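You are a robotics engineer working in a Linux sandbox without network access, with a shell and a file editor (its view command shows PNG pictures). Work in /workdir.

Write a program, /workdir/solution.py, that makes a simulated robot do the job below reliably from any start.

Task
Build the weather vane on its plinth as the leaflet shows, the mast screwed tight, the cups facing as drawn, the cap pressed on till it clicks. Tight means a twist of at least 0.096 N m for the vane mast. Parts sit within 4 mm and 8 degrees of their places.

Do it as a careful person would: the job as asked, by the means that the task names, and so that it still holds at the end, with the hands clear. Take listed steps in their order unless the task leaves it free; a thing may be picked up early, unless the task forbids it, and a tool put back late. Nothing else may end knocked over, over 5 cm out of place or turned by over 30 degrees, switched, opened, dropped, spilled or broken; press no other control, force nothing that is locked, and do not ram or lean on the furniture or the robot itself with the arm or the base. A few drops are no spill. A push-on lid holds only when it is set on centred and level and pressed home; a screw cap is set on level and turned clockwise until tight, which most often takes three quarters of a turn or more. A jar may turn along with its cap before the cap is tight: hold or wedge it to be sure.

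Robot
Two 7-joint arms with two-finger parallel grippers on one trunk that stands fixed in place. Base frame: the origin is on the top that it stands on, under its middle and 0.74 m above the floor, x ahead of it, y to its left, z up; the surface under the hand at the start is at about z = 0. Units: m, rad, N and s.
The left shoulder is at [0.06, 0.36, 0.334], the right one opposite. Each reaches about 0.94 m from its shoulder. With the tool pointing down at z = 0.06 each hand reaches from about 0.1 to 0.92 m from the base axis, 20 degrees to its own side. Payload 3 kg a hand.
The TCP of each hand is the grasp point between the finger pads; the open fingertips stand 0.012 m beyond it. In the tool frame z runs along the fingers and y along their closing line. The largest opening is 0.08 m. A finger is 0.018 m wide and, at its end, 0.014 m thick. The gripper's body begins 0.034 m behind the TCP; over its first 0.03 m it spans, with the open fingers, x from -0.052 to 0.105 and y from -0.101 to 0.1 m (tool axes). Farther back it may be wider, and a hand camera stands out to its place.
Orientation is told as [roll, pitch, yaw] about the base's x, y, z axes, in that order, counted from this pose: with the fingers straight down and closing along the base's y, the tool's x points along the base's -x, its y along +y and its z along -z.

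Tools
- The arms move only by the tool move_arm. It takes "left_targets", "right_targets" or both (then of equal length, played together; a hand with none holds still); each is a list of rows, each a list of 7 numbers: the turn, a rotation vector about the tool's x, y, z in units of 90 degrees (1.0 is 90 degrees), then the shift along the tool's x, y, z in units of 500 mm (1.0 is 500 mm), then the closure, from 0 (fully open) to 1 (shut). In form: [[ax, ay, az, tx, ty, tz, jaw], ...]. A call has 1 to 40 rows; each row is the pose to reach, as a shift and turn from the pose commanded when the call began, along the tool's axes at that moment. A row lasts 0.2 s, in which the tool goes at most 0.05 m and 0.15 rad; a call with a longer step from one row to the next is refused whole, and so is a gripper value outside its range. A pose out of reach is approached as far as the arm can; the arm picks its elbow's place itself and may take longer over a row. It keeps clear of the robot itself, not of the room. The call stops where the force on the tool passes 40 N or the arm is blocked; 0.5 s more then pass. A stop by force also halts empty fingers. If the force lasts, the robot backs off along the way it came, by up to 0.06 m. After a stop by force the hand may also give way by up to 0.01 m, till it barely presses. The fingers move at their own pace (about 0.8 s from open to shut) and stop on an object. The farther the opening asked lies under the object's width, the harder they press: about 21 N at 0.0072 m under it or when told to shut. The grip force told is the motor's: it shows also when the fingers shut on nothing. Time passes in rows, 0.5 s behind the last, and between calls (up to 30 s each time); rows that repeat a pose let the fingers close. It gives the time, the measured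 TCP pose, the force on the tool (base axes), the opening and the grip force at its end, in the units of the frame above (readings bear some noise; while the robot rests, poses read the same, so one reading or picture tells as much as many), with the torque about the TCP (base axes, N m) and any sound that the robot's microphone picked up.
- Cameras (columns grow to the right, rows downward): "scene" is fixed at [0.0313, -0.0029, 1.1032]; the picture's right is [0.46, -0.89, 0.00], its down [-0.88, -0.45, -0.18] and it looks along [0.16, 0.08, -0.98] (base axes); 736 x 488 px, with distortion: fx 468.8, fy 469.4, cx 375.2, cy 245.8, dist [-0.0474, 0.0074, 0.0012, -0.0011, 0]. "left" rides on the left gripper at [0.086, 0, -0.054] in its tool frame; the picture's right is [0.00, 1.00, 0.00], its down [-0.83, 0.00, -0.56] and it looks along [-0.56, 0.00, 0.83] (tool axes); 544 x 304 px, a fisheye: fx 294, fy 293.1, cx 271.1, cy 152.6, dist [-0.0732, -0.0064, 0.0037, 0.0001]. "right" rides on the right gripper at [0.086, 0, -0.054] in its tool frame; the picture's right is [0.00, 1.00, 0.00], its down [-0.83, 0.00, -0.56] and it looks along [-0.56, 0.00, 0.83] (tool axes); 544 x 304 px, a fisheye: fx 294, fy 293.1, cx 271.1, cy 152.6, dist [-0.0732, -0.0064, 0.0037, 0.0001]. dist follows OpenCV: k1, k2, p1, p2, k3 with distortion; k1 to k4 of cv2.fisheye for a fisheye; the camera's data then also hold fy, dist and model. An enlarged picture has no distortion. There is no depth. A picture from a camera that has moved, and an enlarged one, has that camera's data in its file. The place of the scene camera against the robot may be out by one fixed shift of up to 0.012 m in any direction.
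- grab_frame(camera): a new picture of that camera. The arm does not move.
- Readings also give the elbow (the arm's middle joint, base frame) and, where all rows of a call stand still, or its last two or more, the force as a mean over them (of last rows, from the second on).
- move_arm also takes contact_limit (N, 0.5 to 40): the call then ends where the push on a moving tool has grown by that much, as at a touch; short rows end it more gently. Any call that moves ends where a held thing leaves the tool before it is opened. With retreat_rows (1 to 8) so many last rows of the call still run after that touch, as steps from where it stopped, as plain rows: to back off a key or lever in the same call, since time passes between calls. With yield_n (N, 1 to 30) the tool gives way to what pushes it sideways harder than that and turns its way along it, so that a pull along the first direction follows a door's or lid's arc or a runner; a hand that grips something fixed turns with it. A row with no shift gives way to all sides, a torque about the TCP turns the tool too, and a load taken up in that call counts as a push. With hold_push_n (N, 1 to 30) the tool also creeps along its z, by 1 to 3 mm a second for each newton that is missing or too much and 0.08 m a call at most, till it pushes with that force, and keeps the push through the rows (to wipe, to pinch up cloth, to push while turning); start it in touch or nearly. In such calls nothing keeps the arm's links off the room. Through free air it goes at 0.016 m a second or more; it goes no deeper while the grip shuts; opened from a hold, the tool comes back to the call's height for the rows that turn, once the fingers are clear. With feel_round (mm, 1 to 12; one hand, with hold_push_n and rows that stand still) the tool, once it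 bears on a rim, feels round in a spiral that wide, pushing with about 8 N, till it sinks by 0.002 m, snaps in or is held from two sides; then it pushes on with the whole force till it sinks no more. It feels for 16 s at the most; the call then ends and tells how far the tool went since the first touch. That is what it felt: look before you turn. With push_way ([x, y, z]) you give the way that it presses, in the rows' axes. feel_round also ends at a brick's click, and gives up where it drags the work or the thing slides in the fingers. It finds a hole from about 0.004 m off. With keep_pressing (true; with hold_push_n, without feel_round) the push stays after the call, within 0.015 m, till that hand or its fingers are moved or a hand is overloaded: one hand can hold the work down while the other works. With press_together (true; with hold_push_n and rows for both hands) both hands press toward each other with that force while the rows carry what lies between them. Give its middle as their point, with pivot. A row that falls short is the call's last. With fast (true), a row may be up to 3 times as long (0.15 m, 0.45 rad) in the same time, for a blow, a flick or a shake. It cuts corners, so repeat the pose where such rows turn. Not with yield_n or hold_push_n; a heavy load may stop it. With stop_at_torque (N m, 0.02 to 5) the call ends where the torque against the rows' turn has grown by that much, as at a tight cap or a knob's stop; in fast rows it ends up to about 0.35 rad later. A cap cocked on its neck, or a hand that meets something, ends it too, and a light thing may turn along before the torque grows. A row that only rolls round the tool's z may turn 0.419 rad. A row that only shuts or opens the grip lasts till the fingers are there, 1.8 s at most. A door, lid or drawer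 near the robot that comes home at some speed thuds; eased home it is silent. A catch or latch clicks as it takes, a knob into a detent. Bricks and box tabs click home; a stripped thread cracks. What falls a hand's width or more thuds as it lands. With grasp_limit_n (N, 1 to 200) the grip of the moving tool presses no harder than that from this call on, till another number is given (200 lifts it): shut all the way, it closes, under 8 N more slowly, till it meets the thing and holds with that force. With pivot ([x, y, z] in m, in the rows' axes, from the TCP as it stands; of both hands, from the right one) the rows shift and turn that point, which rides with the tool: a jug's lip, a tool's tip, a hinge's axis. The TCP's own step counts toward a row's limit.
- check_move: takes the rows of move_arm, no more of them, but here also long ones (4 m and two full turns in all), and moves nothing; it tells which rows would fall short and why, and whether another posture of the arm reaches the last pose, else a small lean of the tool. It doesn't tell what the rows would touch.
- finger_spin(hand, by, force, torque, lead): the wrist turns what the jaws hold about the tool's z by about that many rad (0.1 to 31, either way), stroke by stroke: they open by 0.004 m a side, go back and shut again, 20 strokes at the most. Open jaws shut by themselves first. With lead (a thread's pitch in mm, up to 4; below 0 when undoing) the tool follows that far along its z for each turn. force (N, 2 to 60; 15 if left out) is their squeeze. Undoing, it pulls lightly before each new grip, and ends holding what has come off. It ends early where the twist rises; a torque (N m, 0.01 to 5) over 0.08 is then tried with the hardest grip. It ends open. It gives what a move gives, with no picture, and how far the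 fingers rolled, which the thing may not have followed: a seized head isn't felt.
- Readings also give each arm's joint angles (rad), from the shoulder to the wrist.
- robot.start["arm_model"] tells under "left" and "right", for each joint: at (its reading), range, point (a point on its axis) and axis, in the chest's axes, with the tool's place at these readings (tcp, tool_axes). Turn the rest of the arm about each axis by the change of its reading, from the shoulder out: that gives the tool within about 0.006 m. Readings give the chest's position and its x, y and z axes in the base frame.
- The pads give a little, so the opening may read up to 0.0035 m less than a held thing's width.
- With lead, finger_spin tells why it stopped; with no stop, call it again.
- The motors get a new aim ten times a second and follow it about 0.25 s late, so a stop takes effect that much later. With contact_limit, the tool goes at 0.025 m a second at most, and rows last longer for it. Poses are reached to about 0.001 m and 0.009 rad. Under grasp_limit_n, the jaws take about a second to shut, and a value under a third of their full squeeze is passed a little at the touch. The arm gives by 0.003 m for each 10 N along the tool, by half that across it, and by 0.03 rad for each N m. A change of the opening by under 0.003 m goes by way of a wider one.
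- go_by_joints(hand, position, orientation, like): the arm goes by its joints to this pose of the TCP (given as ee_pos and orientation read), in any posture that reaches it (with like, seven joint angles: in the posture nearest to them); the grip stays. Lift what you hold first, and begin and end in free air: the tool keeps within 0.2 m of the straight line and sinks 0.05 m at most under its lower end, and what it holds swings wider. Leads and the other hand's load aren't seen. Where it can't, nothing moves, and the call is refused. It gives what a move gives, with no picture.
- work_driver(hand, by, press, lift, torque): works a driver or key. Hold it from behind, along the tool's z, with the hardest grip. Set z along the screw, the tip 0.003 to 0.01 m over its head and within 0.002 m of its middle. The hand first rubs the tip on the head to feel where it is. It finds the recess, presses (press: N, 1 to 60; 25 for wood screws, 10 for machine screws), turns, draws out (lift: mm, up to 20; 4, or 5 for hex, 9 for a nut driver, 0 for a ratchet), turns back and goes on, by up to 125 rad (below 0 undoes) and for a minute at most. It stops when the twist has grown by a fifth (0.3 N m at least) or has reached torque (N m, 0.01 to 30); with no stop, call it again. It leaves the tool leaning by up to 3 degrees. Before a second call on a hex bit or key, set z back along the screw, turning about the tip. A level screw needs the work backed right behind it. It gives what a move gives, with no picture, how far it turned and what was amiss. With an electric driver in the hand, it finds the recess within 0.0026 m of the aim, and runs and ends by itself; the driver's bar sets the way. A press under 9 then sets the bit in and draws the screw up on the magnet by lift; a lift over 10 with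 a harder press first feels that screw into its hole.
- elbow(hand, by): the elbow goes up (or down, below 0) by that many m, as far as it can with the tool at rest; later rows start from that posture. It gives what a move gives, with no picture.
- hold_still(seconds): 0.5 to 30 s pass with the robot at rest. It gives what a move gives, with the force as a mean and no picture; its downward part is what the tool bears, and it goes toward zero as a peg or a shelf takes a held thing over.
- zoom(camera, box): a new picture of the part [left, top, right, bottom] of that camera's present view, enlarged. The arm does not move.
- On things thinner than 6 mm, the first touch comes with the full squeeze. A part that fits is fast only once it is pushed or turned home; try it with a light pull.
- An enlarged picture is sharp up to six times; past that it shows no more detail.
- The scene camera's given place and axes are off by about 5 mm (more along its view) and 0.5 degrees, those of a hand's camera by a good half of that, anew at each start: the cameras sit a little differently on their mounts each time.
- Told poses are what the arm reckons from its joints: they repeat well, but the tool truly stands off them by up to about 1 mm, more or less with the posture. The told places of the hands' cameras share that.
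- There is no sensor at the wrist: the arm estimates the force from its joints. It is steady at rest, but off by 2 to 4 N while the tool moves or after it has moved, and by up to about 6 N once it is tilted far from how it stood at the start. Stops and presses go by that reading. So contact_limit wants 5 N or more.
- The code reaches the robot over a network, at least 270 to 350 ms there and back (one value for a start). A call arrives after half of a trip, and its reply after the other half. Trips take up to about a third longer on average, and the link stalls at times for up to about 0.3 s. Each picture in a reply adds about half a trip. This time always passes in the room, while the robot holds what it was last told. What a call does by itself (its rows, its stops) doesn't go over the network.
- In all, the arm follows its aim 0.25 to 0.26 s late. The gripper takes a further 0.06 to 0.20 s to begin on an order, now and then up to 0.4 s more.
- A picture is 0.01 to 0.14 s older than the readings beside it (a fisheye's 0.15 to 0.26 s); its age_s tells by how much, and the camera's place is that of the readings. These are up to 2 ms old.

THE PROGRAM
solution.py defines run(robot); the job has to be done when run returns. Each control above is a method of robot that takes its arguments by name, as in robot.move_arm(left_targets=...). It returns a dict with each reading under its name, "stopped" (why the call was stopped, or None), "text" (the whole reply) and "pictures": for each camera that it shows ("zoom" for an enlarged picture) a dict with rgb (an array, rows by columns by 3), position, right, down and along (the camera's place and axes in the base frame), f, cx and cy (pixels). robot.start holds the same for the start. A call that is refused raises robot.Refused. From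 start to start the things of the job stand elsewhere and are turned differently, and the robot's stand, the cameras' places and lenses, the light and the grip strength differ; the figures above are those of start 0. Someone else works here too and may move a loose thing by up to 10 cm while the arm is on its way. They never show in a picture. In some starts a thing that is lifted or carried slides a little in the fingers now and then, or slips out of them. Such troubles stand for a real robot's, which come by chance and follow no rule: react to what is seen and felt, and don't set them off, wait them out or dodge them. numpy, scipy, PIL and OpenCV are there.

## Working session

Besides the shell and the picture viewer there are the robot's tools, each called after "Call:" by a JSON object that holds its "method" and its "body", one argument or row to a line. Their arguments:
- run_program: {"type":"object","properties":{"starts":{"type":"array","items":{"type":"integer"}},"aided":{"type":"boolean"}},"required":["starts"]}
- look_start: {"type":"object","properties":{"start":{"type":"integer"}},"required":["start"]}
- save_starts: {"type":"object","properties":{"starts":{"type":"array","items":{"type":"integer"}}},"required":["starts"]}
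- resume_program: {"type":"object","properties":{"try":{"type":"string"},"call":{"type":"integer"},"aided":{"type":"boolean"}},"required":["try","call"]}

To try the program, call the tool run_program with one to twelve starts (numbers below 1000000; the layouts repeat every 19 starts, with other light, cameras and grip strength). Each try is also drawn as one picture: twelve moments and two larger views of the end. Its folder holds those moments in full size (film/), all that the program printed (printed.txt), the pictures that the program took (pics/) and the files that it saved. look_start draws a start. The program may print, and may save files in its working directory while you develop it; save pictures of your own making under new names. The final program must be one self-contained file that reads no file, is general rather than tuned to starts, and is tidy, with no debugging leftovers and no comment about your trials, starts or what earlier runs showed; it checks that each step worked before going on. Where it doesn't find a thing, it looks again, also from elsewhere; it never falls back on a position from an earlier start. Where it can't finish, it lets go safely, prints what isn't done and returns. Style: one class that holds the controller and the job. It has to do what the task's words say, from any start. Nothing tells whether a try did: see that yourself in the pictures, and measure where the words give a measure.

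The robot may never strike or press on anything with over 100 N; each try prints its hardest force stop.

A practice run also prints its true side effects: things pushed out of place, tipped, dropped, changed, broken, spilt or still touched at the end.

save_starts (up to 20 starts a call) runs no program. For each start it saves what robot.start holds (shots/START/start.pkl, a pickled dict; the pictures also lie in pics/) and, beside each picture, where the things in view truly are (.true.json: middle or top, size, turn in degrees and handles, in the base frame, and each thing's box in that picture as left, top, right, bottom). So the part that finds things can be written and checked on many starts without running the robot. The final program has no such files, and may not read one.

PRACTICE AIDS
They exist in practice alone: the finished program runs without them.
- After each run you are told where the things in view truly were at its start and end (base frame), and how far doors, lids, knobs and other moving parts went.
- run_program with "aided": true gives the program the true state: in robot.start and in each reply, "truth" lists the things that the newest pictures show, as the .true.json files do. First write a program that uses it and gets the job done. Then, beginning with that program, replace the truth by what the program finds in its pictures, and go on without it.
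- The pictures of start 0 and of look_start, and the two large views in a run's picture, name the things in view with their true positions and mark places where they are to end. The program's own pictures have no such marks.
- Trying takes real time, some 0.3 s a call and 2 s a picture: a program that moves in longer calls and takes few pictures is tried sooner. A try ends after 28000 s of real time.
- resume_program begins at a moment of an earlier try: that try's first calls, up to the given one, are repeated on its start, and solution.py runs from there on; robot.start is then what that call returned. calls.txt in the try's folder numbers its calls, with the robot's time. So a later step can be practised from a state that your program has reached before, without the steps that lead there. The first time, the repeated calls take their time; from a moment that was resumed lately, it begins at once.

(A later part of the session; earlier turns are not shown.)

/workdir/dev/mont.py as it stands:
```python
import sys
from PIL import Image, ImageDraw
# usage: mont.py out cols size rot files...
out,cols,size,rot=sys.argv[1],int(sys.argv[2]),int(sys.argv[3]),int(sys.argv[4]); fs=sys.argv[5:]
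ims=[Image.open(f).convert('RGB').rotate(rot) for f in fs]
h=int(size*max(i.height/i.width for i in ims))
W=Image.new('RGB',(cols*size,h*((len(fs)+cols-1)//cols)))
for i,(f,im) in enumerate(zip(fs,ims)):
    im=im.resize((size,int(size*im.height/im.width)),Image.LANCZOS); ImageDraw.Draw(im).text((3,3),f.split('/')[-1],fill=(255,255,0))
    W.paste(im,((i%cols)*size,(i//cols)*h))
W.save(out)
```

Call:
{"method": "run_program", "body": {
  "starts": [7,0,4,5,1,13],
  "aided": true
}}

```text
start 7: the program ran to its end; ended at 2237 s after 1051 calls; force stops 0; side effects: none; picture: runs/013_start7/film.png
truly, at the start (base frame, m): north tile middle [0.245, 0.265, 0.044], turned 0.0 degrees; east tile middle [0.245, 0.165, 0.044], turned 0.0 degrees; south tile middle [0.245, 0.315, 0.044], turned 0.0 degrees; west tile middle [0.245, 0.215, 0.044], turned 0.0 degrees; bearing bead middle [0.47, 0.07, 0.026], turned -90.0 degrees; arrow shaft middle [0.455, 0.255, 0.029], turned -90.0 degrees; arrow head middle [0.36, 0.173, 0.041], turned -90.0 degrees; tail fin middle [0.36, 0.315, 0.044], turned -90.0 degrees; spacer tube middle [0.47, 0.005, 0.04], turned -90.0 degrees; rotor cross middle [0.405, -0.295, 0.03], turned -45.0 degrees; wind cup middle [0.193, -0.256, 0.047], turned -121.0 degrees; wind cup middle [0.344, -0.118, 0.047], turned 93.0 degrees; wind cup middle [0.243, -0.188, 0.047], turned 71.0 degrees; wind cup middle [0.2, -0.345, 0.047], turned 21.0 degrees; vane mast middle [0.47, -0.14, 0.115], turned -90.0 degrees; spindle cap middle [0.47, -0.065, 0.028], turned -90.0 degrees
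truly, at the end (base frame, m): north tile middle [0.358, -0.006, 0.056], turned -90.0 degrees; east tile middle [0.305, -0.058, 0.056], turned 0.0 degrees; south tile middle [0.252, -0.005, 0.056], turned -90.0 degrees; west tile middle [0.306, 0.048, 0.056], turned 0.0 degrees; bearing bead middle [0.305, -0.005, 0.135], turned -111.0 degrees; arrow shaft middle [0.305, -0.005, 0.152], turned 90.0 degrees; arrow head middle [0.305, -0.097, 0.169], turned -91.0 degrees; tail fin middle [0.306, 0.085, 0.172], turned -90.0 degrees; spacer tube middle [0.305, -0.005, 0.183], turned 0.0 degrees; rotor cross middle [0.305, -0.005, 0.215], turned 0.0 degrees; wind cup middle [0.355, -0.416, 0.035], turned -155.0 degrees; wind cup middle [0.306, 0.062, 0.229], turned 90.0 degrees; wind cup middle [0.239, -0.004, 0.232], turned 180.0 degrees; wind cup middle [0.371, -0.005, 0.233], turned 0.0 degrees; vane mast middle [0.305, -0.005, 0.14], turned -61.0 degrees; spindle cap middle [0.479, -0.385, 0.028], turned 68.0 degrees
Trying again, as the cup did not stay where it was put.
Trying again, as a part is not to be seen.
Trying again, as a part is not to be seen.
Trying again, as a part is not to be seen.
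Trying again, as a part is not to be seen.
Trying again, as a part is not to be seen.
Trying again, as the cup is not where it was.
Trying again, as a part is not to be seen.
Trying again, as a part is not to be seen.
Trying again, as a part is not to be seen.
Trying again, as a part is not to be seen.
Trying again, as a part is not to be seen.
Trying again, as the cup is not where it was.
Trying again, as a part is not to be seen.
Trying again, as a part is not to be seen.
Trying again, as a part is not to be seen.
Trying again, as a part is not to be seen.
Stopped, as the cup is not where it was.
Not done: white cup, white cup, white cup, red cup, black cap.

start 0: the program ran to its end; ended at 1168 s after 552 calls; force stops 0; side effects: none; picture: runs/013_start0/film.png
truly, at the start (base frame, m): north tile middle [0.245, 0.365, 0.044], turned 0.0 degrees; east tile middle [0.245, 0.265, 0.044], turned 0.0 degrees; south tile middle [0.245, 0.415, 0.044], turned 0.0 degrees; west tile middle [0.245, 0.315, 0.044], turned 0.0 degrees; bearing bead middle [0.47, 0.17, 0.026], turned -90.0 degrees; arrow shaft middle [0.455, 0.355, 0.029], turned -90.0 degrees; arrow head middle [0.36, 0.273, 0.041], turned -90.0 degrees; tail fin middle [0.36, 0.415, 0.044], turned -90.0 degrees; spacer tube middle [0.47, 0.105, 0.04], turned -90.0 degrees; rotor cross middle [0.405, -0.195, 0.03], turned -45.0 degrees; wind cup middle [0.198, 0.03, 0.047], turned 19.0 degrees; wind cup middle [0.196, 0.189, 0.047], turned -122.0 degrees; wind cup middle [0.204, -0.217, 0.047], turned 107.0 degrees; wind cup middle [0.245, -0.275, 0.048], turned -90.0 degrees; vane mast middle [0.47, -0.04, 0.115], turned -90.0 degrees; spindle cap middle [0.47, 0.035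, 0.028], turned -90.0 degrees
truly, at the end (base frame, m): north tile middle [0.358, 0.094, 0.056], turned -91.0 degrees; east tile middle [0.305, 0.042, 0.056], turned 0.0 degrees; south tile middle [0.252, 0.096, 0.056], turned -91.0 degrees; west tile middle [0.306, 0.148, 0.056], turned -1.0 degrees; bearing bead middle [0.305, 0.095, 0.135], turned -158.0 degrees; arrow shaft middle [0.305, 0.095, 0.152], turned 90.0 degrees; arrow head middle [0.305, 0.004, 0.169], turned -90.0 degrees; tail fin middle [0.306, 0.185, 0.172], turned -90.0 degrees; spacer tube middle [0.305, 0.095, 0.183], turned -121.0 degrees; rotor cross middle [0.305, 0.095, 0.215], turned 179.0 degrees; wind cup middle [0.304, 0.029, 0.232], turned -90.0 degrees; wind cup middle [0.306, 0.161, 0.232], turned 90.0 degrees; wind cup middle [0.239, 0.096, 0.232], turned 179.0 degrees; wind cup middle [0.371, 0.094, 0.232], turned 0.0 degrees; vane mast middle [0.305, 0.095, 0.14], turned -91.0 degrees; spindle cap middle [0.305, 0.095, 0.237], turned -92.0 degrees
Trying again, as there is no free way for the arm.
The weather vane is built.

start 4: the program ran to its end; ended at 1427 s after 708 calls; force stops 0; side effects: none; picture: runs/013_start4/film.png
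truly, at the start (base frame, m): north tile middle [0.245, 0.265, 0.044], turned 0.0 degrees; east tile middle [0.245, 0.165, 0.044], turned 0.0 degrees; south tile middle [0.245, 0.315, 0.044], turned 0.0 degrees; west tile middle [0.245, 0.215, 0.044], turned 0.0 degrees; bearing bead middle [0.47, 0.07, 0.026], turned -90.0 degrees; arrow shaft middle [0.455, 0.255, 0.029], turned -90.0 degrees; arrow head middle [0.36, 0.173, 0.041], turned -90.0 degrees; tail fin middle [0.36, 0.314, 0.044], turned -90.0 degrees; spacer tube middle [0.47, 0.005, 0.04], turned -90.0 degrees; rotor cross middle [0.405, -0.295, 0.03], turned -45.0 degrees; wind cup middle [0.256, -0.263, 0.047], turned 61.0 degrees; wind cup middle [0.416, -0.069, 0.047], turned 64.0 degrees; wind cup middle [0.385, -0.148, 0.047], turned -138.0 degrees; wind cup middle [0.263, -0.335, 0.033], turned -7.0 degrees; vane mast middle [0.47, -0.14, 0.115], turned -90.0 degrees; spindle cap middle [0.47, -0.065, 0.028], turned -90.0 degrees
truly, at the end (base frame, m): north tile middle [0.358, -0.004, 0.056], turned -90.0 degrees; east tile middle [0.306, -0.057, 0.056], turned 0.0 degrees; south tile middle [0.253, -0.004, 0.056], turned -90.0 degrees; west tile middle [0.305, 0.048, 0.056], turned 0.0 degrees; bearing bead middle [0.305, -0.004, 0.135], turned 179.0 degrees; arrow shaft middle [0.305, -0.004, 0.152], turned 89.0 degrees; arrow head middle [0.305, -0.096, 0.169], turned -91.0 degrees; tail fin middle [0.306, 0.085, 0.172], turned -91.0 degrees; spacer tube middle [0.305, -0.005, 0.183], turned -31.0 degrees; rotor cross middle [0.305, -0.005, 0.215], turned 0.0 degrees; wind cup middle [0.305, -0.071, 0.232], turned -90.0 degrees; wind cup middle [0.371, -0.005, 0.232], turned 0.0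 degrees; wind cup middle [0.306, 0.061, 0.232], turned 90.0 degrees; wind cup middle [0.239, -0.004, 0.232], turned 180.0 degrees; vane mast middle [0.305, -0.005, 0.14], turned -60.0 degrees; spindle cap middle [0.305, -0.005, 0.237], turned -29.0 degrees
Trying again, as the fin is not to be seen at its seat.
Trying again, as the fin is not to be seen at its seat.
Trying again, as the fin is not to be seen at its seat.
Trying again, as the fin is not to be seen at its seat.
Trying again, as the fin is not to be seen at its seat.
Trying again, as the fin is not to be seen at its seat.
Trying again, as there is no place for the fin.
Trying again, as there is no place for the fin.
Trying again, as there is no place for the fin.
Trying again, as it found no way there; nothing moved.
The weather vane is built.

start 5: the program ran to its end; ended at 1216 s after 570 calls; force stops 0; side effects: none; picture: runs/013_start5/film.png
truly, at the start (base frame, m): north tile middle [0.245, 0.265, 0.044], turned 0.0 degrees; east tile middle [0.245, 0.165, 0.044], turned 0.0 degrees; south tile middle [0.245, 0.315, 0.044], turned 0.0 degrees; west tile middle [0.245, 0.215, 0.044], turned 0.0 degrees; bearing bead middle [0.47, 0.07, 0.026], turned -90.0 degrees; arrow shaft middle [0.455, 0.255, 0.029], turned -90.0 degrees; arrow head middle [0.36, 0.173, 0.041], turned -90.0 degrees; tail fin middle [0.36, 0.315, 0.044], turned -90.0 degrees; spacer tube middle [0.47, 0.005, 0.04], turned -90.0 degrees; rotor cross middle [0.405, -0.295, 0.03], turned -45.0 degrees; wind cup middle [0.189, -0.252, 0.047], turned 93.0 degrees; wind cup middle [0.21, -0.15, 0.047], turned -113.0 degrees; wind cup middle [0.318, -0.133, 0.047], turned 156.0 degrees; wind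 cup middle [0.304, -0.374, 0.035], turned -73.0 degrees; vane mast middle [0.47, -0.14, 0.115], turned -90.0 degrees; spindle cap middle [0.47, -0.065, 0.028], turned -90.0 degrees
truly, at the end (base frame, m): north tile middle [0.358, -0.005, 0.056], turned -90.0 degrees; east tile middle [0.305, -0.058, 0.056], turned 0.0 degrees; south tile middle [0.252, -0.005, 0.056], turned -90.0 degrees; west tile middle [0.305, 0.048, 0.056], turned 0.0 degrees; bearing bead middle [0.305, -0.005, 0.135], turned -68.0 degrees; arrow shaft middle [0.305, -0.005, 0.152], turned 90.0 degrees; arrow head middle [0.304, -0.096, 0.169], turned -91.0 degrees; tail fin middle [0.306, 0.085, 0.172], turned -91.0 degrees; spacer tube middle [0.305, -0.005, 0.183], turned -90.0 degrees; rotor cross middle [0.305, -0.004, 0.215], turned 0.0 degrees; wind cup middle [0.305, -0.07, 0.232], turned -90.0 degrees; wind cup middle [0.371, -0.005, 0.232], turned 0.0 degrees; wind cup middle [0.306, 0.062, 0.232], turned 90.0 degrees; wind cup middle [0.239, -0.004, 0.232], turned 179.0 degrees; vane mast middle [0.305, -0.005, 0.14], turned -60.0 degrees; spindle cap middle [0.305, -0.005, 0.238], turned 118.0 degrees
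The weather vane is built.

start 1: the program ran to its end; ended at 906 s after 377 calls; force stops 0; side effects: none; picture: runs/013_start1/film.png
truly, at the start (base frame, m): north tile middle [0.245, 0.165, 0.044], turned 0.0 degrees; east tile middle [0.245, 0.065, 0.044], turned 0.0 degrees; south tile middle [0.245, 0.215, 0.044], turned 0.0 degrees; west tile middle [0.245, 0.115, 0.044], turned 0.0 degrees; bearing bead middle [0.47, -0.03, 0.026], turned -90.0 degrees; arrow shaft middle [0.455, 0.155, 0.029], turned -90.0 degrees; arrow head middle [0.36, 0.073, 0.041], turned -90.0 degrees; tail fin middle [0.36, 0.215, 0.044], turned -90.0 degrees; spacer tube middle [0.47, -0.095, 0.04], turned -90.0 degrees; rotor cross middle [0.405, -0.395, 0.03], turned -45.0 degrees; wind cup middle [0.307, -0.207, 0.047], turned -7.0 degrees; wind cup middle [0.207, -0.313, 0.047], turned 176.0 degrees; wind cup middle [0.396, -0.246, 0.047], turned 154.0 degrees; wind cup middle [0.195, -0.479, 0.047], turned -62.0 degrees; vane mast middle [0.47, -0.24, 0.115], turned -90.0 degrees; spindle cap middle [0.47, -0.165, 0.028], turned -90.0 degrees
truly, at the end (base frame, m): north tile middle [0.355, -0.106, 0.056], turned -90.0 degrees; east tile middle [0.302, -0.158, 0.056], turned 0.0 degrees; south tile middle [0.249, -0.105, 0.056], turned 90.0 degrees; west tile middle [0.303, -0.052, 0.056], turned -180.0 degrees; bearing bead middle [0.302, -0.106, 0.136], turned -81.0 degrees; arrow shaft middle [0.303, -0.105, 0.153], turned -90.0 degrees; arrow head middle [0.375, 0.135, 0.04], turned -95.0 degrees; tail fin middle [0.382, 0.161, 0.043], turned -95.0 degrees; spacer tube middle [0.467, -0.094, 0.04], turned -90.0 degrees; rotor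 cross middle [0.405, -0.395, 0.03], turned -45.0 degrees; wind cup middle [0.325, -0.487, 0.047], turned -68.0 degrees; wind cup middle [0.245, -0.377, 0.047], turned -146.0 degrees; wind cup middle [0.395, -0.245, 0.047], turned 155.0 degrees; wind cup middle [0.195, -0.48, 0.047], turned -62.0 degrees; vane mast middle [0.303, -0.105, 0.14], turned -61.0 degrees; spindle cap middle [0.435, -0.496, 0.028], turned -152.0 degrees
Trying again, as the fin slipped out of the fingers.
Trying again, as the head is not to be seen at its seat.
Trying again, as it found no way there; nothing moved.
Trying again, as it found no way there; nothing moved.
Trying again, as it found no way there; nothing moved.
Trying again, as it found no way there; nothing moved.
Trying again, as it found no way there; nothing moved.
Trying again, as it found no way there; nothing moved.
Trying again, as it found no way there; nothing moved.
Trying again, as it found no way there; nothing moved.
Trying again, as it found no way there; nothing moved.
Trying again, as it found no way there; nothing moved.
Stopped, as it found no way there; nothing moved.
Not done: blue fin, red head, black spacer, wood cross, white cup, white cup, white cup, red cup, black cap.

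start 13: the program ran to its end; ended at 1505 s after 693 calls; force stops 0; side effects: none; picture: runs/013_start13/film.png
truly, at the start (base frame, m): north tile middle [0.245, 0.265, 0.044], turned 0.0 degrees; east tile middle [0.245, 0.165, 0.044], turned 0.0 degrees; south tile middle [0.245, 0.315, 0.044], turned 0.0 degrees; west tile middle [0.245, 0.215, 0.044], turned 0.0 degrees; bearing bead middle [0.47, 0.07, 0.026], turned -90.0 degrees; arrow shaft middle [0.455, 0.255, 0.029], turned -90.0 degrees; arrow head middle [0.36, 0.173, 0.041], turned -90.0 degrees; tail fin middle [0.36, 0.315, 0.044], turned -90.0 degrees; spacer tube middle [0.47, 0.005, 0.04], turned -90.0 degrees; rotor cross middle [0.405, -0.295, 0.03], turned -45.0 degrees; wind cup middle [0.383, -0.13, 0.047], turned -159.0 degrees; wind cup middle [0.283, -0.11, 0.047], turned -179.0 degrees; wind cup middle [0.23, -0.262, 0.047], turned -45.0 degrees; wind cup middle [0.207, -0.324, 0.047], turned 169.0 degrees; vane mast middle [0.47, -0.14, 0.115], turned -90.0 degrees; spindle cap middle [0.47, -0.065, 0.028], turned -90.0 degrees
truly, at the end (base frame, m): north tile middle [0.358, -0.005, 0.056], turned -90.0 degrees; east tile middle [0.306, -0.058, 0.056], turned -180.0 degrees; south tile middle [0.252, -0.005, 0.056], turned -90.0 degrees; west tile middle [0.305, 0.048, 0.056], turned 0.0 degrees; bearing bead middle [0.305, -0.005, 0.135], turned -63.0 degrees; arrow shaft middle [0.305, -0.005, 0.152], turned 90.0 degrees; arrow head middle [0.305, -0.097, 0.169], turned -90.0 degrees; tail fin middle [0.306, 0.084, 0.172], turned -90.0 degrees; spacer tube middle [0.305, -0.006, 0.183], turned -31.0 degrees; rotor cross middle [0.305, -0.006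, 0.215], turned 0.0 degrees; wind cup middle [0.305, -0.072, 0.232], turned -90.0 degrees; wind cup middle [0.239, -0.005, 0.232], turned 180.0 degrees; wind cup middle [0.371, -0.006, 0.232], turned 0.0 degrees; wind cup middle [0.306, 0.061, 0.232], turned 90.0 degrees; vane mast middle [0.305, -0.005, 0.14], turned -61.0 degrees; spindle cap middle [0.305, -0.005, 0.237], turned -92.0 degrees
Trying again, as the mast is not screwed home.
Trying again, as the tile does not go in.
The weather vane is built.
```

```bash
cd /workdir && cat dev/lm.py && python3 dev/lm.py 013_start1 'advance fin' 'zzz' | cut -c1-190 | head -120
```

```text
import sys,re
# lm.py run from-pattern to-pattern : compact log between two 'advance' marks
f,a,b=sys.argv[1:4]; skip=sys.argv[4] if len(sys.argv)>4 else 'go_b'; on=False
for l in open(f'/workdir/runs/{f}/log.txt'):
    if not on and re.search(a,l): on=True
    elif on and re.search(b,l): break
    if on and not re.search(skip,l):
        l=re.sub(r'\s+',' ',l).replace(', ',' ').replace('[ ','[').replace(' ]',']').replace("{'contact_limit': ",'CL')
        l=re.sub(r'stopped in row.*','STOP',l)
        m=re.match(r' ?([\d.]+) (\d+) move (.) \[(.*?)\] \[.*?\] F (\[.*?\]) op ([\d.]+) [\d.-]+(.*)',l)
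        if m: l=f"{m[2]} mv{m[3]} {' '.join('%.1f'%(float(x)*1e3) for x in m[4].split())} F{m[5]} o{float(m[6])*1e3:.1f}{m[7]}"
        else: l=re.sub(r'^ ?[\d.]+ (?=#|M |watcher|option)','',l).replace('| err ','e').replace('true ','T')
        print(re.sub(r'(?<![\d])0\.(?=\d)','.',l).strip()[:150])
753.9 == advance fin call 291 load [None None]
option blue fin left to None w4 tilt10 cost.5 drop0 at [361. 207. 53.]
292 mvl 368.4 71.5 340.9 F[.7 1.9 -.8] o21.8
#063 M fin rest m.95 [360.1 214.2 41.3] y-90.0 t.1 d.9/0 e[.1 -.8 -2.7] Ty-90 t0
295 mvl 360.0 207.6 53.3 F[1.5 -1.2 -1.4] o21.8
296 mvl 359.9 207.6 53.5 F[1.4 -1.0 -1.8] o3.4
297 mvl 359.9 207.4 103.3 F[2.8 -.9 -1.1] o3.4
765.3 == advance fin call 297 load ['fin' None]
#064 M fin held m.86 [359.8 213.2 91.9] y-90.0 t.7 d1.1/1 e[-.2 -.8 -2.1] Ty-90 t0
option blue fin left to shaft w3 tilt9 cost.1 drop0 at [307. -21. 185.]
771.1 !! TROUBLE the fin slipped out of the fingers
771.1 == advance fin call 300 load [None None] unsure
301 mvl 345.2 31.9 264.0 F[1.9 -.1 -.6] o80.1
303 mvr 359.9 -380.3 520.4 F[-.6 -.8 -3.1] o80.1
#065 survey 24 free 1478
820.5 S brown plinth [305.9 -105.1 36.6] y-.6 t.0
820.5 S MISSING blue fin
820.5 S red head [359.6 73.3 40.] y-90.8 t.1 e[1.6 .3 -1.] Ty-90 t7
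820.5 S black spacer [470.1 -95.2 39.1] y.5 t.1 e[.1 -.2 -.9] Ty-90 t0
820.5 S wood cross [404.5 -395.9 30.1] y45.0 t.3 e[-.5 -.9 .1] Ty-45 t0
820.5 S white cup [244.9 -377.7 47.4] y124.0 t.1 e[-1.1 -1.7 .4] Ty-236 t0
820.5 S white cup [193.9 -480.6 46.6] y-151.5 t.3 e[-1.1 -1.6 -.4] Ty-152 t0
820.5 S white cup [395.7 -246.4 47.5] y63.5 t.4 e[-.3 -.4 .5] Ty64 t0
820.5 S red cup [324.7 -487.7 48.4] y-157.7 t.2 e[-.3 -.7 1.4] Ty-159 t0
820.5 S black cap [435.1 -497.9 27.6] y-63.9 t.2 e[.1 -1.9 -.4] Ty-153 t0
820.5 == advance fin call 334 load [None None]
option red head right to None w4 tilt10 cost.7 drop0 at [360. 89. 47.]
336 mvr 376.7 -331.3 364.7 F[-.7 .7 -1.5] o21.6
#066 M head rest m.75W [357.7 73.2 42.4] y-87.1 t1.6 d3.1/4 e[-.3 .2 1.4] Ty-90 t7
339 mvr 358.0 88.8 51.6 F[5.1 1.4 4.0] o22.1
340 mvr 363.9 88.7 53.1 F[16.0 1.6 4.5] o10.9
341 mvr 357.2 88.0 100.3 F[-.3 -.4 -3.1] o7.3
856.2 == advance fin call 341 load [None 'head']
#067 M head held m.81WW [355.6 73.9 84.5] y-86.1 t4.7 d7.2/6 e[-.4 .9 -2.5] Ty-87 t5
option red head right to shaft w7 tilt4 cost1.1 drop0 at [308. -184. 187.]
watcher left dist .35 way -154 down 30
#068 M head held m.39W [304.6 -196.8 206.2] y-90.7 t.3 d.0/0 off [0. 2.7 37.1] e[-.4 1.2 -2.8] Ty-92 t9
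M shaft sway m.57 [303.6 -104.4 152.8] y-90.9 t.8 d2.3/1 e[.6 .6 -.2] Ty-90 t0
348 mvr 305.4 -183.2 201.8 F[-.5 .6 .3] o7.3
#069 M head held m.44 [302.2 -196. 185.1] y-90.7 t.3 d.0/0 off [-.9 -.5 15.3] e[.2 2. -2.9] Ty-92 t9
M shaft sway m.81 [303.1 -104.9 153.3] y-90.2 t.6 d.8/1 e[.1 .1 .3] Ty-90 t0
869.5 !! TROUBLE the head is not to be seen at its seat
869.5 == advance fin call 350 load [None 'head'] unsure
351 mvr 305.4 -183.2 227.5 F[.5 1.6 -2.6] o7.3
#070 M head held m.83 [302.2 -196.7 210.7] y-90.7 t1.0 d.8/1 e[-.8 .3 -2.3] Ty-92 t9
option red head right to board w7 tilt3 cost.8 drop0 at [379. 144. 57.]
356 mvr 378.1 144.2 65.3 F[-1.0 .4 -.7] o7.3
357 mvr 378.4 144.8 55.4 F[-.2 1.2 .7] o7.3 CL8}
358 mvr 378.3 144.8 55.4 F[-.1 1.1 .6] o19.2
359 mvr 379.5 147.8 115.0 F[.1 -1.2 -.4] o19.2
#071 M head rest m.94 [374.8 133.9 40.8] y-95.2 t.4 d2.7/1 e[-.2 -1.1 .8] Ty-95 t0
887.9 == advance fin call 360 load [None None] unsure
893.1 !! TROUBLE it found no way there; nothing moved
893.1 == advance fin call 362 load [None None] unsure
893.1 !! TROUBLE it found no way there; nothing moved
893.1 == advance fin call 363 load [None None] unsure
893.1 !! TROUBLE it found no way there; nothing moved
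893.1 == advance fin call 364 load [None None] unsure
893.1 !! TROUBLE it found no way there; nothing moved
893.1 == advance fin call 365 load [None None] unsure
893.1 !! TROUBLE it found no way there; nothing moved
893.1 == advance fin call 366 load [None None] unsure
893.1 !! TROUBLE it found no way there; nothing moved
893.1 == advance fin call 367 load [None None] unsure
893.1 !! TROUBLE it found no way there; nothing moved
893.1 == advance fin call 368 load [None None] unsure
893.1 !! TROUBLE it found no way there; nothing moved
893.1 == advance fin call 369 load [None None] unsure
893.1 !! TROUBLE it found no way there; nothing moved
893.1 == advance fin call 370 load [None None] unsure
893.1 !! TROUBLE it found no way there; nothing moved
893.1 == advance fin call 371 load [None None] unsure
893.1 !! TROUBLE it found no way there; nothing moved
```

```bash
cd /workdir && grep -n -E '^ +(76[5-9]|77[0-9])\.' runs/013_start1/log.txt | cut -c1-330; grep -E 'REFUSED' runs/013_start1/log.txt | head -3; grep -E ' 36[01] go_b' runs/013_start1/log.txt | cut -c1-250; ls runs/013_start1/film; python3 dev/mont.py /tmp/m.jpg 3 480 0 runs/013_start1/v064.jpg runs/013_start1/v066.jpg runs/013_start1/v067.jpg runs/013_start1/v071.jpg runs/013_start1/v070.jpg
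```

```text
368: 765.3     297 move l [0.3599, 0.2074, 0.1033] [0.0, 0.173, -1.571] F [2.8, -0.9, -1.1] op 0.0034 34.6   
369: 765.3  == advance fin call 297 load ['fin', None] 
370: 765.3 #064 M fin held m0.86 [359.8 213.2  91.9] y-90.0 t0.7 d1.1/1 | err [-0.2 -0.8 -2.1] true y-90 t0
371: 765.3  option blue fin left to shaft w3 tilt9 cost0.1 drop0 at [307. -21. 185.]
372: 768.6     299 go_b r [0.3598, -0.3803, 0.5206] [0.0, 0.248, 0.0] F [0.7, 0.8, -2.8] op 0.0343 0.0  dq 0.00 
373: 771.1     300 go_b l [0.3451, 0.0318, 0.2641] [0.009, 0.217, -1.466] F [1.9, -0.4, -0.7] op 0.0 26.2  dq 0.02  stopped (left hand): the held thing left the tool; the commanded pose is now the measured one
374: 771.1  !! TROUBLE the fin slipped out of the fingers
375: 771.1  == advance fin call 300 load [None, None] unsure
376: 772.7     301 move l [0.3452, 0.0319, 0.264] [0.009, 0.217, -1.466] F [1.9, -0.1, -0.6] op 0.0801 0.0   
377: 775.3     302 go_b l [0.3101, 0.1336, 0.3654] [-0.004, 0.299, -0.004] F [1.9, -1.0, -0.8] op 0.0801 0.1  dq 0.03 
378: 777.0     303 move r [0.3599, -0.3803, 0.5204] [0.0, 0.25, 0.0] F [-0.6, -0.8, -3.1] op 0.0801 0.1   
379: 778.9     304 go_b r [0.3104, -0.3466, 0.3648] [-0.002, 0.3, 0.0] F [-0.6, 1.0, -1.9] op 0.0801 0.1  dq 0.01 
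 893.1  REFUSED go_by_joints it found no way there; nothing moved
 893.1  REFUSED go_by_joints it found no way there; nothing moved
 893.1  REFUSED go_by_joints it found no way there; nothing moved
 893.1     361 go_b l [0.3596, 0.3799, 0.5196] [0.004, 0.253, 0.005] F [2.3, -1.4, -1.5] op 0.0801 0.1  dq 0.01 
00_0s.png
01_46s.png
02_70s.png
03_90s.png
04_115s.png
05_140s.png
06_293s.png
07_429s.png
08_531s.png
09_624s.png
10_771s.png
11_906s.png
```

View /tmp/m.jpg

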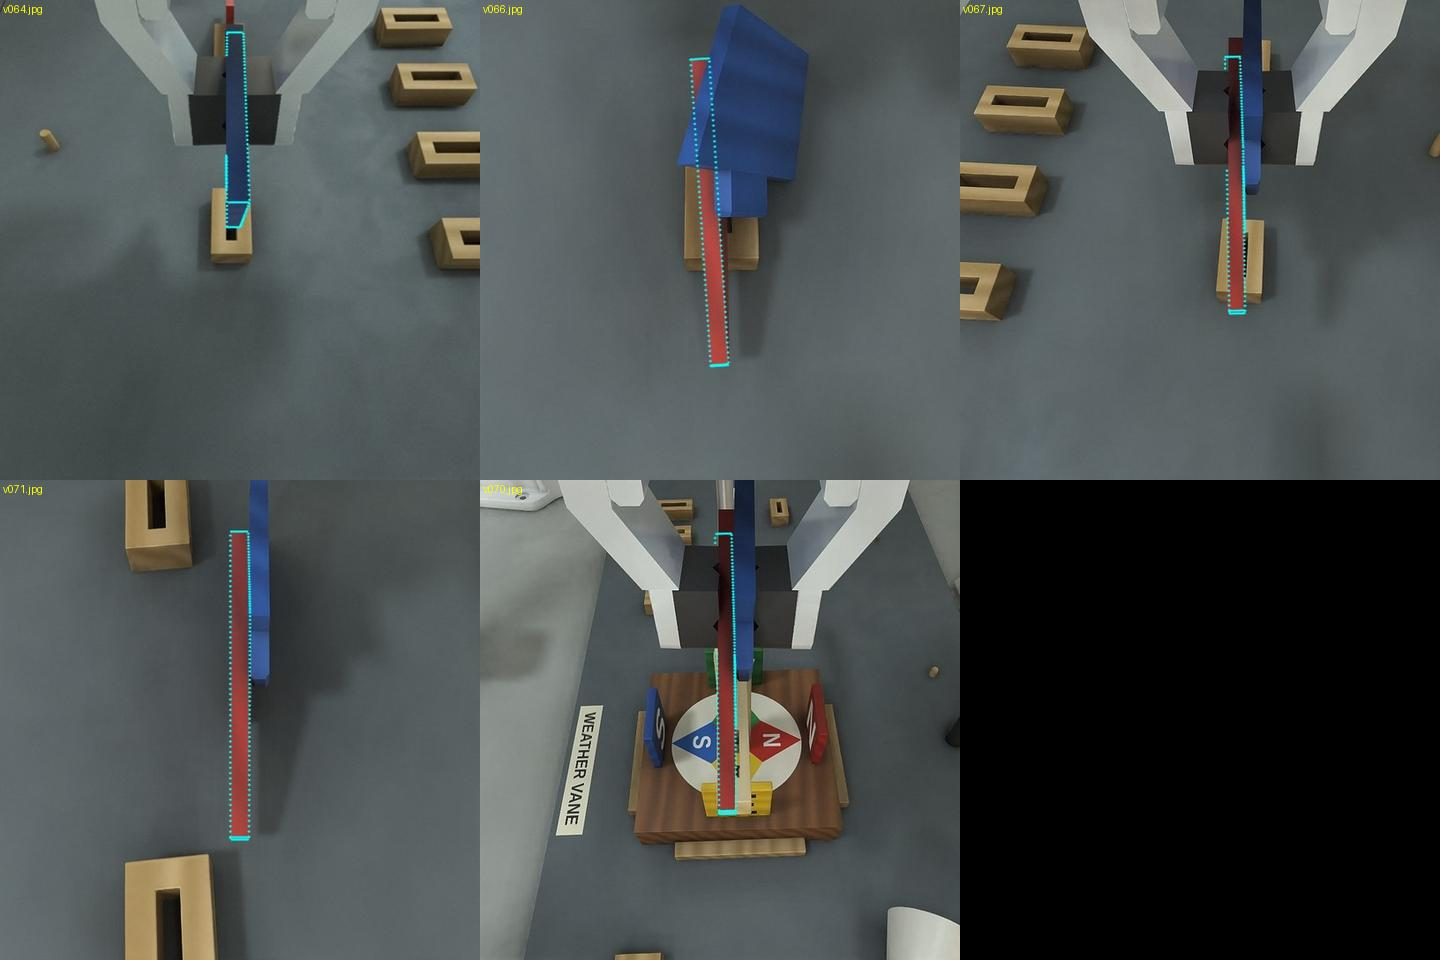

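```bash
cd /workdir && grep -n -E 'TROUBLE|REFUSED' runs/013_start7/log.txt | head -5 | cut -c1-200; python3 dev/lm.py 013_start7 'option.*cup' 'not to be seen' 'go_b' | tail -75 | cut -c1-170
```

```text
46: 106.5  !! TROUBLE the cup did not stay where it was put
614:1190.6  !! TROUBLE a part is not to be seen
630:1243.8  !! TROUBLE a part is not to be seen
645:1306.5  !! TROUBLE a part is not to be seen
660:1367.8  !! TROUBLE a part is not to be seen
443 mvr 214.8 -338.7 63.3 F[1.1 .3 -1.7] o31.9
444 mvr 214.4 -339.0 112.8 F[-.1 .0 -.7] o31.9
1074.3 == advance cup call 444 load [None 'cup']
#097 M cup held m.77 [199.8 -344.3 98.] y-68.8 t1.0 d1.3/1 e[.8 .7 2.] Ty-69 t0
option white cup right to cross w32 tilt60 cost.7 drop0 at [387. -5. 248.]
watcher left dist .23 way -74 down 11
#098 M cup held m.85 [372.3 -6.2 266.6] y-90.1 t1.7 d.6/2 off [1.2 .3 33.6] e[.3 -.2 1.6] Ty-90 t2
M cross sway m.97 [306.3 -5.5 215.6] y-.1 t.4 d1.0/0 e[.3 -.5 .6] Ty0 t0
452 mvr 387.4 -5.8 262.9 F[.7 .4 1.5] o31.7
#099 M cup held m.76 [371.9 -5.6 247.6] y-90.0 t.1 d.0/0 off [.1 -.4 14.7] e[.9 .4 1.6] Ty-90 t0
M cross sway m.95 [306.3 -5.2 215.5] y-.1 t.4 d.3/0 e[.3 -.2 .5] Ty0 t0
455 mvr 387.6 -6.0 253.6 F[1.1 -1.1 .2] o31.7
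#100 M cup held m.77 [372.1 -5.9 238.3] y-90.0 t.1 d.0/0 off [-.1 -.1 5.4] e[1.1 .1 1.3] Ty-90 t0
M cross sway m.94 [306.2 -5.8 215.5] y.0 t.3 d.6/0 e[.2 -.8 .5] Ty0 t0
458 mvr 387.5 -5.8 247.0 F[-.3 -.1 1.8] o31.7 CL10}
#101 M cup held m.81 [372. -5.6 231.7] y-90.1 t.1 d.0/0 off [-.1 .4 .8] e[1. .4 1.7] Ty-90 t0
M cross sway m.96 [305.9 -5.3 215.8] y-.2 t2.1 d.7/2 e[.9 -.3 -.2] Ty0 t2
461 mvr 387.5 -5.8 247.1 F[-.2 -.6 2.0] o43.7
462 mvr 439.9 -7.6 276.7 F[.0 -.6 -1.2] o43.7
#102 M cup seat m.90 [372.8 -5.9 230.8] y-90.2 t2.7 d1.0/0 off [-.2 0. .6] e[.8 .1 .8] Ty-90 t2
M cross sway m.98 [306. -5.5 215.7] y-.4 t2.6 d.3/1 e[1. -.5 .7] Ty0 t2
1102.3 == advance cup call 464 load [None None]
option white cup left to None w33 tilt40 cost1.5 drop0 at [345. -131. 71.]
465 mvl 356.8 124.8 282.5 F[-1.7 .1 -1.9] o50.6
#103 M cup rest m.72 [344.3 -118.2 48.8] y2.8 t.2 d3.1/0 e[.3 -.2 1.8] Ty3 t0
471 mvl 344.3 -129.3 68.9 F[-2.2 -1.0 -.3] o50.6
472 mvl 344.2 -129.3 68.8 F[-1.8 -.7 -.1] o31.7
473 mvl 344.4 -129.3 118.4 F[-2.5 -.9 -1.4] o31.7
1125.2 == advance cup call 473 load ['cup' None]
#104 M cup held m.78 [343.8 -118. 98.6] y2.3 t.6 d.8/1 e[-.2 -0. 2.6] Ty3 t1
option white cup left to cross w32 tilt40 cost.3 drop0 at [307. 49. 253.]
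478 mvr 360.2 -379.6 520.5 F[-.6 -.2 1.6] o79.7
watcher right dist .30 way 175 down 21
#105 M cup held m.65 [307.7 60.9 267.3] y-1.6 t2.2 d.9/2 off [1.6 1.3 34.8] e[-.3 -.1 2.3] Ty-1 t3
M cross sway m.76 [305.3 -6.1 215.6] y-.4 t2.4 d.9/0 e[.3 -1.1 .6] Ty0 t3
482 mvl 305.8 48.7 267.7 F[-3.1 -.6 .9] o31.7
#106 M cup held m.69 [306.2 59.8 247.1] y.0 t1.7 d.5/2 off [.8 -1. 14.1] e[.2 -.2 2.1] Ty0 t1
M cross sway m.90 [305.4 -5.2 215.9] y-.4 t2.5 d1.0/0 e[.4 -.2 .9] Ty0 t3
485 mvl 306.0 49.4 259.3 F[-3.1 -1.7 -.2] o31.7
#107 M cup held m.66 [305.9 60.6 238.7] y-.6 t.2 d.0/0 off [.3 -.2 6.3] e[-.1 -.4 1.7] Ty-1 t1
M cross sway m.96 [305.3 -5.1 215.5] y-.3 t2.5 d.5/0 e[.3 -.1 .5] Ty0 t3
488 mvl 306.1 49.0 252.4 F[-2.8 -1.7 .9] o31.7 CL10}
#108 M cup held m.63 [306.1 60.2 231.8] y-.6 t.3 d.1/0 off [.4 -.3 1.7] e[.1 -.8 1.8] Ty-1 t1
M cross sway m.92 [305.4 -5.1 215.6] y-.3 t2.8 d.2/3 e[.4 -.1 .6] Ty0 t3
491 mvl 306.0 49.0 252.5 F[-2.6 -1.5 1.0] o43.7
492 mvl 309.1 12.1 299.3 F[-2.2 -.7 -.2] o43.7
#109 M cup seat m.62 [306.6 61.3 231.6] y-.8 t2.7 d1.8/1 off [.4 -.5 1.5] e[-.4 -.7 1.6] Ty-1 t3
M cross sway m.96 [305.2 -4.9 215.7] y-.4 t2.9 d.3/0 e[.2 .1 .7] Ty0 t3
1154.0 == advance cup call 494 load [None None]
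option white cup left to None w36 tilt15 cost.7 drop0 at [238. -186. 57.]
495 mvl 309.3 12.3 299.1 F[-2.2 -.5 .0] o53.5
#110 M cup rest m.89 [243. -187.9 48.4] y-18.6 t.3 d1.6/0 e[-0. .1 1.4] Ty-19 t0
499 mvl 236.3 -185.3 58.1 F[.0 -.1 -.6] o53.5
500 mvl 236.2 -186.0 58.1 F[-.3 .0 -.3] o35.0
501 mvl 235.9 -185.2 107.4 F[.4 .0 -1.8] o35.0
1168.8 == advance cup call 501 load ['cup' None]
#111 M cup held m.97 [243. -187.6 98.] y-18.3 t.6 d.7/0 e[0. -.6 2.] Ty-18 t0
option white cup left to cross w35 tilt15 cost.2 drop0 at [239. -12. 244.]
watcher right dist .37 way -174 down 17
#112 M cup held m.88 [239.4 -4.3 269.3] y89.6 t.1 d.1/0 off [-1.1 .7 33.6] e[.4 -.3 2.3] Ty90 t0
M cross sway m.95 [305.5 -4.9 216.6] y-.3 t2.8 d1.0/0 e[.5 .1 1.6] Ty0 t3
507 mvl 239.2 -11.2 260.0 F[-1.2 -1.9 .4] o35.0
#113 M cup held m.91 [239.3 -3.8 250.5] y89.5 t.3 d.0/0 off [.4 .1 15.3] e[.3 .2 1.5] Ty90 t0
M cross sway m.91 [305.3 -5.3 216.2] y-.4 t2.9 d.6/0 e[.3 -.3 1.2] Ty0 t3
510 mvl 239.8 -12.2 250.1 F[-1.6 -.6 -.7] o35.0
#114 M cup held m.93 [240. -4.8 240.7] y89.5 t1.4 d.1/1 off [.1 -.9 6.2] e[0. .2 1.7] Ty90 t0
M cross sway m.91 [305.8 -5.4 215.9] y-.3 t2.3 d.6/1 e[-.2 -.4 .9] Ty0 t2
513 mvl 239.6 -12.2 241.5 F[-1.3 -.3 -.2] o35.0 CL10}
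#115 M cup held m.93 [239.8 -4.8 232.] y89.5 t1.2 d.1/0 off [.5 -.4 1.2] e[-.2 .2 2.] Ty90 t0
M cross sway m.93 [305.5 -5.2 216.3] y.1 t2.9 d.5/4 e[.5 -.2 1.3] Ty0 t3
516 mvl 239.7 -12.2 241.4 F[-1.3 .2 -.2] o47.0
517 mvl 240.0 -27.4 299.1 F[.0 -.3 -1.3] o47.0
#116 M cup seat m.90 [239.8 -3.9 233.9] y89.9 t2.9 d1.6/1 off [.4 -1.5 1.] e[.8 .1 1.9] Ty90 t3
M cross sway m.93 [304.9 -5.5 216.1] y-.1 t2.8 d.7/2 e[-.1 -.5 1.1] Ty0 t3
1190.6 == advance cup call 519 load [None None]
```

```bash
cd /workdir && sed -n 24,64p runs/013_start7/log.txt | cut -c1-210; grep -E 'S .*red cup|M cup rest' runs/013_start7/log.txt | tail -22 | cut -c1-150
```

```text
  43.5     S red cup [ 195.5 -253.5   49. ] y148.9 t0.1 | err [2.5 2.5 2. ] true y-211 t0
  43.5     S black cap [470.1 -65.4  29.2] y-0.3 t0.0 | err [ 0.1 -0.4  1.2] true y-90 t0
  43.5  == advance mast call 20 load [None, None] 
  43.5  option red cup left to None w33 tilt30 cost2.5 drop0 at [ 200. -246.   70.]
  78.2     21 move l [0.4071, 0.2776, 0.3652] [-0.002, 0.49, -0.003] F [-2.3, -0.1, 0.1] op 0.0509 0.0   cpu 40.0
  81.2     22 go_b l [0.2373, -0.1253, 0.248] [-0.185, 0.881, 0.708] F [-1.2, 0.4, -1.4] op 0.0509 0.0  dq 0.08 
  83.0     23 go_b l [0.216, -0.2204, 0.122] [0.007, 0.525, 1.032] F [-0.6, 0.6, -0.6] op 0.0509 0.0  dq 0.01 
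  83.0 #002 M cup rest m0.78W [ 193.2 -255.5   48.5] y149.3 t0.6 d3.1/1 | err [0.2 0.5 1.5] true y-211 t0
  86.2     25 move l [0.1975, -0.2483, 0.0691] [-0.012, 0.525, 1.03] F [-2.8, -0.2, 0.0] op 0.0509 0.1   
  88.2     26 move l [0.1975, -0.2482, 0.0693] [-0.012, 0.525, 1.03] F [-2.5, -0.4, 0.2] op 0.0319 22.1   
  90.2     27 move l [0.1971, -0.2479, 0.1193] [-0.012, 0.526, 1.028] F [-0.1, 0.0, -1.0] op 0.0319 21.8   
  90.2  == advance mast call 27 load ['cup', None] 
  90.2 #003 M cup held m0.76 [ 192.7 -255.6   98.6] y148.9 t0.6 d0.4/0 | err [-0.3 -0.6  1.6] true y-211 t0
  90.2  option red cup left to board w32 tilt30 cost2.5 drop0 at [ 346. -389.   70.]
  94.7     29 go_b r [0.3598, -0.3803, 0.52] [0.003, 0.251, 0.002] F [1.0, 0.6, -1.2] op 0.0799 0.1  dq 0.00 
  96.7     30 go_b l [0.292, -0.3467, 0.1472] [-0.085, 0.667, 0.739] F [-2.3, -0.7, -1.6] op 0.031 19.9  dq 0.02 
  99.0     31 go_b l [0.346, -0.3891, 0.1146] [-0.009, 0.518, 0.485] F [-2.8, -0.3, 0.5] op 0.031 19.7  dq 0.03 
 100.5     32 move l [0.3458, -0.3889, 0.0781] [-0.011, 0.518, 0.485] F [-1.9, -0.5, -0.9] op 0.031 19.4   
 103.4     33 move l [0.3454, -0.3897, 0.0702] [-0.01, 0.52, 0.485] F [-1.5, -0.5, 3.1] op 0.031 19.9 {'contact_limit': 8}  
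 104.7     34 move l [0.3457, -0.3898, 0.0683] [-0.007, 0.517, 0.482] F [-1.0, -1.1, -1.4] op 0.0439 0.0   
 106.5     35 move l [0.3722, -0.3755, 0.1202] [-0.007, 0.517, 0.482] F [-2.8, -0.7, -1.9] op 0.0439 0.0   
 106.5 #004 M cup rest m0.10 [ 338.  -393.4   49.1] y117.4 t0.0 d0.0/0 
 106.5  !! TROUBLE the cup did not stay where it was put
 106.5  == advance mast call 36 load [None, None] unsure
 108.7     37 move l [0.372, -0.3758, 0.1206] [-0.007, 0.517, 0.482] F [-2.2, -0.3, -1.4] op 0.0799 0.1   
 112.8     38 go_b l [0.3101, 0.2365, 0.3652] [0.0, 0.297, 0.005] F [-0.6, -0.7, -0.2] op 0.0799 0.0  dq 0.02 
 115.5     39 go_b r [0.3103, -0.244, 0.3649] [0.002, 0.298, -0.003] F [1.0, 0.8, -0.7] op 0.0799 0.1  dq 0.00 
 131.2     46 go_b l [0.4205, 0.1676, 0.3651] [-0.003, 0.522, -0.005] F [-1.8, 0.6, -0.3] op 0.0799 0.0  dq 0.01 cpu 10.5
 132.5     47 go_b r [0.3056, -0.2755, 0.3649] [0.003, 0.291, -0.002] F [1.1, 1.1, 1.0] op 0.0799 0.0  dq 0.01 
 146.0     54 go_b l [0.3807, 0.3131, 0.3649] [-0.007, 0.441, 0.0] F [-0.6, -0.2, -2.0] op 0.0799 0.0  dq 0.00 cpu 9.0
 147.3     55 go_b r [0.3307, -0.2276, 0.365] [-0.004, 0.342, -0.004] F [-0.4, -1.1, 0.5] op 0.0799 0.2  dq 0.01 
 166.8     62 go_b l [0.4073, 0.1931, 0.3642] [0.005, 0.499, 0.004] F [-1.5, 1.2, -0.4] op 0.0799 0.2  dq 0.02 cpu 15.0
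 168.2     63 go_b r [0.3667, -0.1703, 0.3651] [0.0, 0.414, -0.002] F [-0.9, -1.0, -0.6] op 0.0799 0.0  dq 0.02 
 168.2 #005 survey 24 free 1418
 168.2     S brown plinth [307.8  -3.7  39.5] y0.1 t0.0 
 168.2     S wood mast [ 470.5 -141.   117.1] y0.0 t0.1 | err [ 0.5 -1.   2.1] true y-90 t0
 168.2     S red tile [244.9 264.9  46.1] y0.1 t0.1 | err [-0.1 -0.1  2.1] true y0 t0
 168.2     S green tile [247.  215.2  42.9] y0.0 t0.3 | err [ 2.   0.2 -1.1] true y0 t0
 168.2     S blue tile [244.9 315.1  44.9] y-179.8 t0.2 | err [-0.1  0.1  0.9] true y0 t0
 168.2     S yellow tile [246.7 164.6  43.4] y0.6 t0.2 | err [ 1.7 -0.4 -0.6] true y0 t0
 168.2     S white bead [470.6  69.7  26.2] y-0.2 t0.0 | err [ 0.6 -0.3  0.2] true y-90 t0
1067.7 #096 M cup rest m0.83 [ 201.1 -344.8   48.2] y-69.4 t0.1 d2.2/1 | err [1.1 0.2 1.2] true y-69 t0
1118.6 #103 M cup rest m0.72 [ 344.3 -118.2   48.8] y2.8 t0.2 d3.1/0 | err [ 0.3 -0.2  1.8] true y3 t0
1161.6 #110 M cup rest m0.89 [ 243.  -187.9   48.4] y-18.6 t0.3 d1.6/0 | err [-0.   0.1  1.4] true y-19 t0
1243.8     S MISSING red cup
1306.5     S MISSING red cup
1367.8     S MISSING red cup
1428.2     S MISSING red cup
1488.1     S red cup [ 351.7 -415.2   47. ] y48.5 t0.0 | err [-3.3  0.8 12. ] true y-245 t90
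1506.8 #122 M cup rest m0.33 [ 351.7 -415.2   47. ] y48.5 t0.0 d0.0/0 | err [-3.3  0.8 12. ] true y-245 t90
1552.4     S MISSING red cup
1616.1     S MISSING red cup
1675.1     S MISSING red cup
1734.8     S MISSING red cup
1794.6     S MISSING red cup
1857.3     S red cup [ 352.  -415.9   46.8] y50.4 t0.0 | err [-3.   0.1 11.8] true y-245 t90
1880.4 #129 M cup rest m0.38 [ 352.  -415.9   46.8] y50.4 t0.0 d0.0/0 | err [-3.   0.1 11.8] true y-245 t90
1933.1     S MISSING red cup
1999.8     S MISSING red cup
2072.4     S MISSING red cup
2135.4     S MISSING red cup
2200.2     S red cup [ 349.7 -413.4   45.7] y52.2 t9.7 | err [-5.3  2.6 10.7] true y-245 t90
2227.0 #135 M cup rest m0.28W [ 349.7 -413.4   45.7] y52.2 t9.7 d0.0/0 | err [-5.3  2.6 10.7] true y-245 t90
```

```bash
cd /workdir && python3 dev/mont.py /tmp/m.jpg 3 480 0 runs/013_start7/v003.jpg runs/013_start7/v004.jpg runs/013_start7/v122.jpg; grep -n -E 'TROUBLE' runs/013_start4/log.txt runs/013_start13/log.txt runs/013_start0/log.txt | cut -c1-150
```

```text
runs/013_start4/log.txt:391: 793.0  !! TROUBLE the fin is not to be seen at its seat
runs/013_start4/log.txt:403: 801.5  !! TROUBLE the fin is not to be seen at its seat
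runs/013_start4/log.txt:415: 809.9  !! TROUBLE the fin is not to be seen at its seat
runs/013_start4/log.txt:466: 889.7  !! TROUBLE the fin is not to be seen at its seat
runs/013_start4/log.txt:478: 898.4  !! TROUBLE the fin is not to be seen at its seat
runs/013_start4/log.txt:490: 906.6  !! TROUBLE the fin is not to be seen at its seat
runs/013_start4/log.txt:494: 909.9  !! TROUBLE there is no place for the fin
runs/013_start4/log.txt:497: 909.9  !! TROUBLE there is no place for the fin
runs/013_start4/log.txt:500: 909.9  !! TROUBLE there is no place for the fin
runs/013_start4/log.txt:773:1322.7  !! TROUBLE it found no way there; nothing moved
runs/013_start13/log.txt:136: 340.9  !! TROUBLE the mast is not screwed home
runs/013_start13/log.txt:397: 889.8  !! TROUBLE the tile does not go in
runs/013_start0/log.txt:583:1045.3  !! TROUBLE there is no free way for the arm
```

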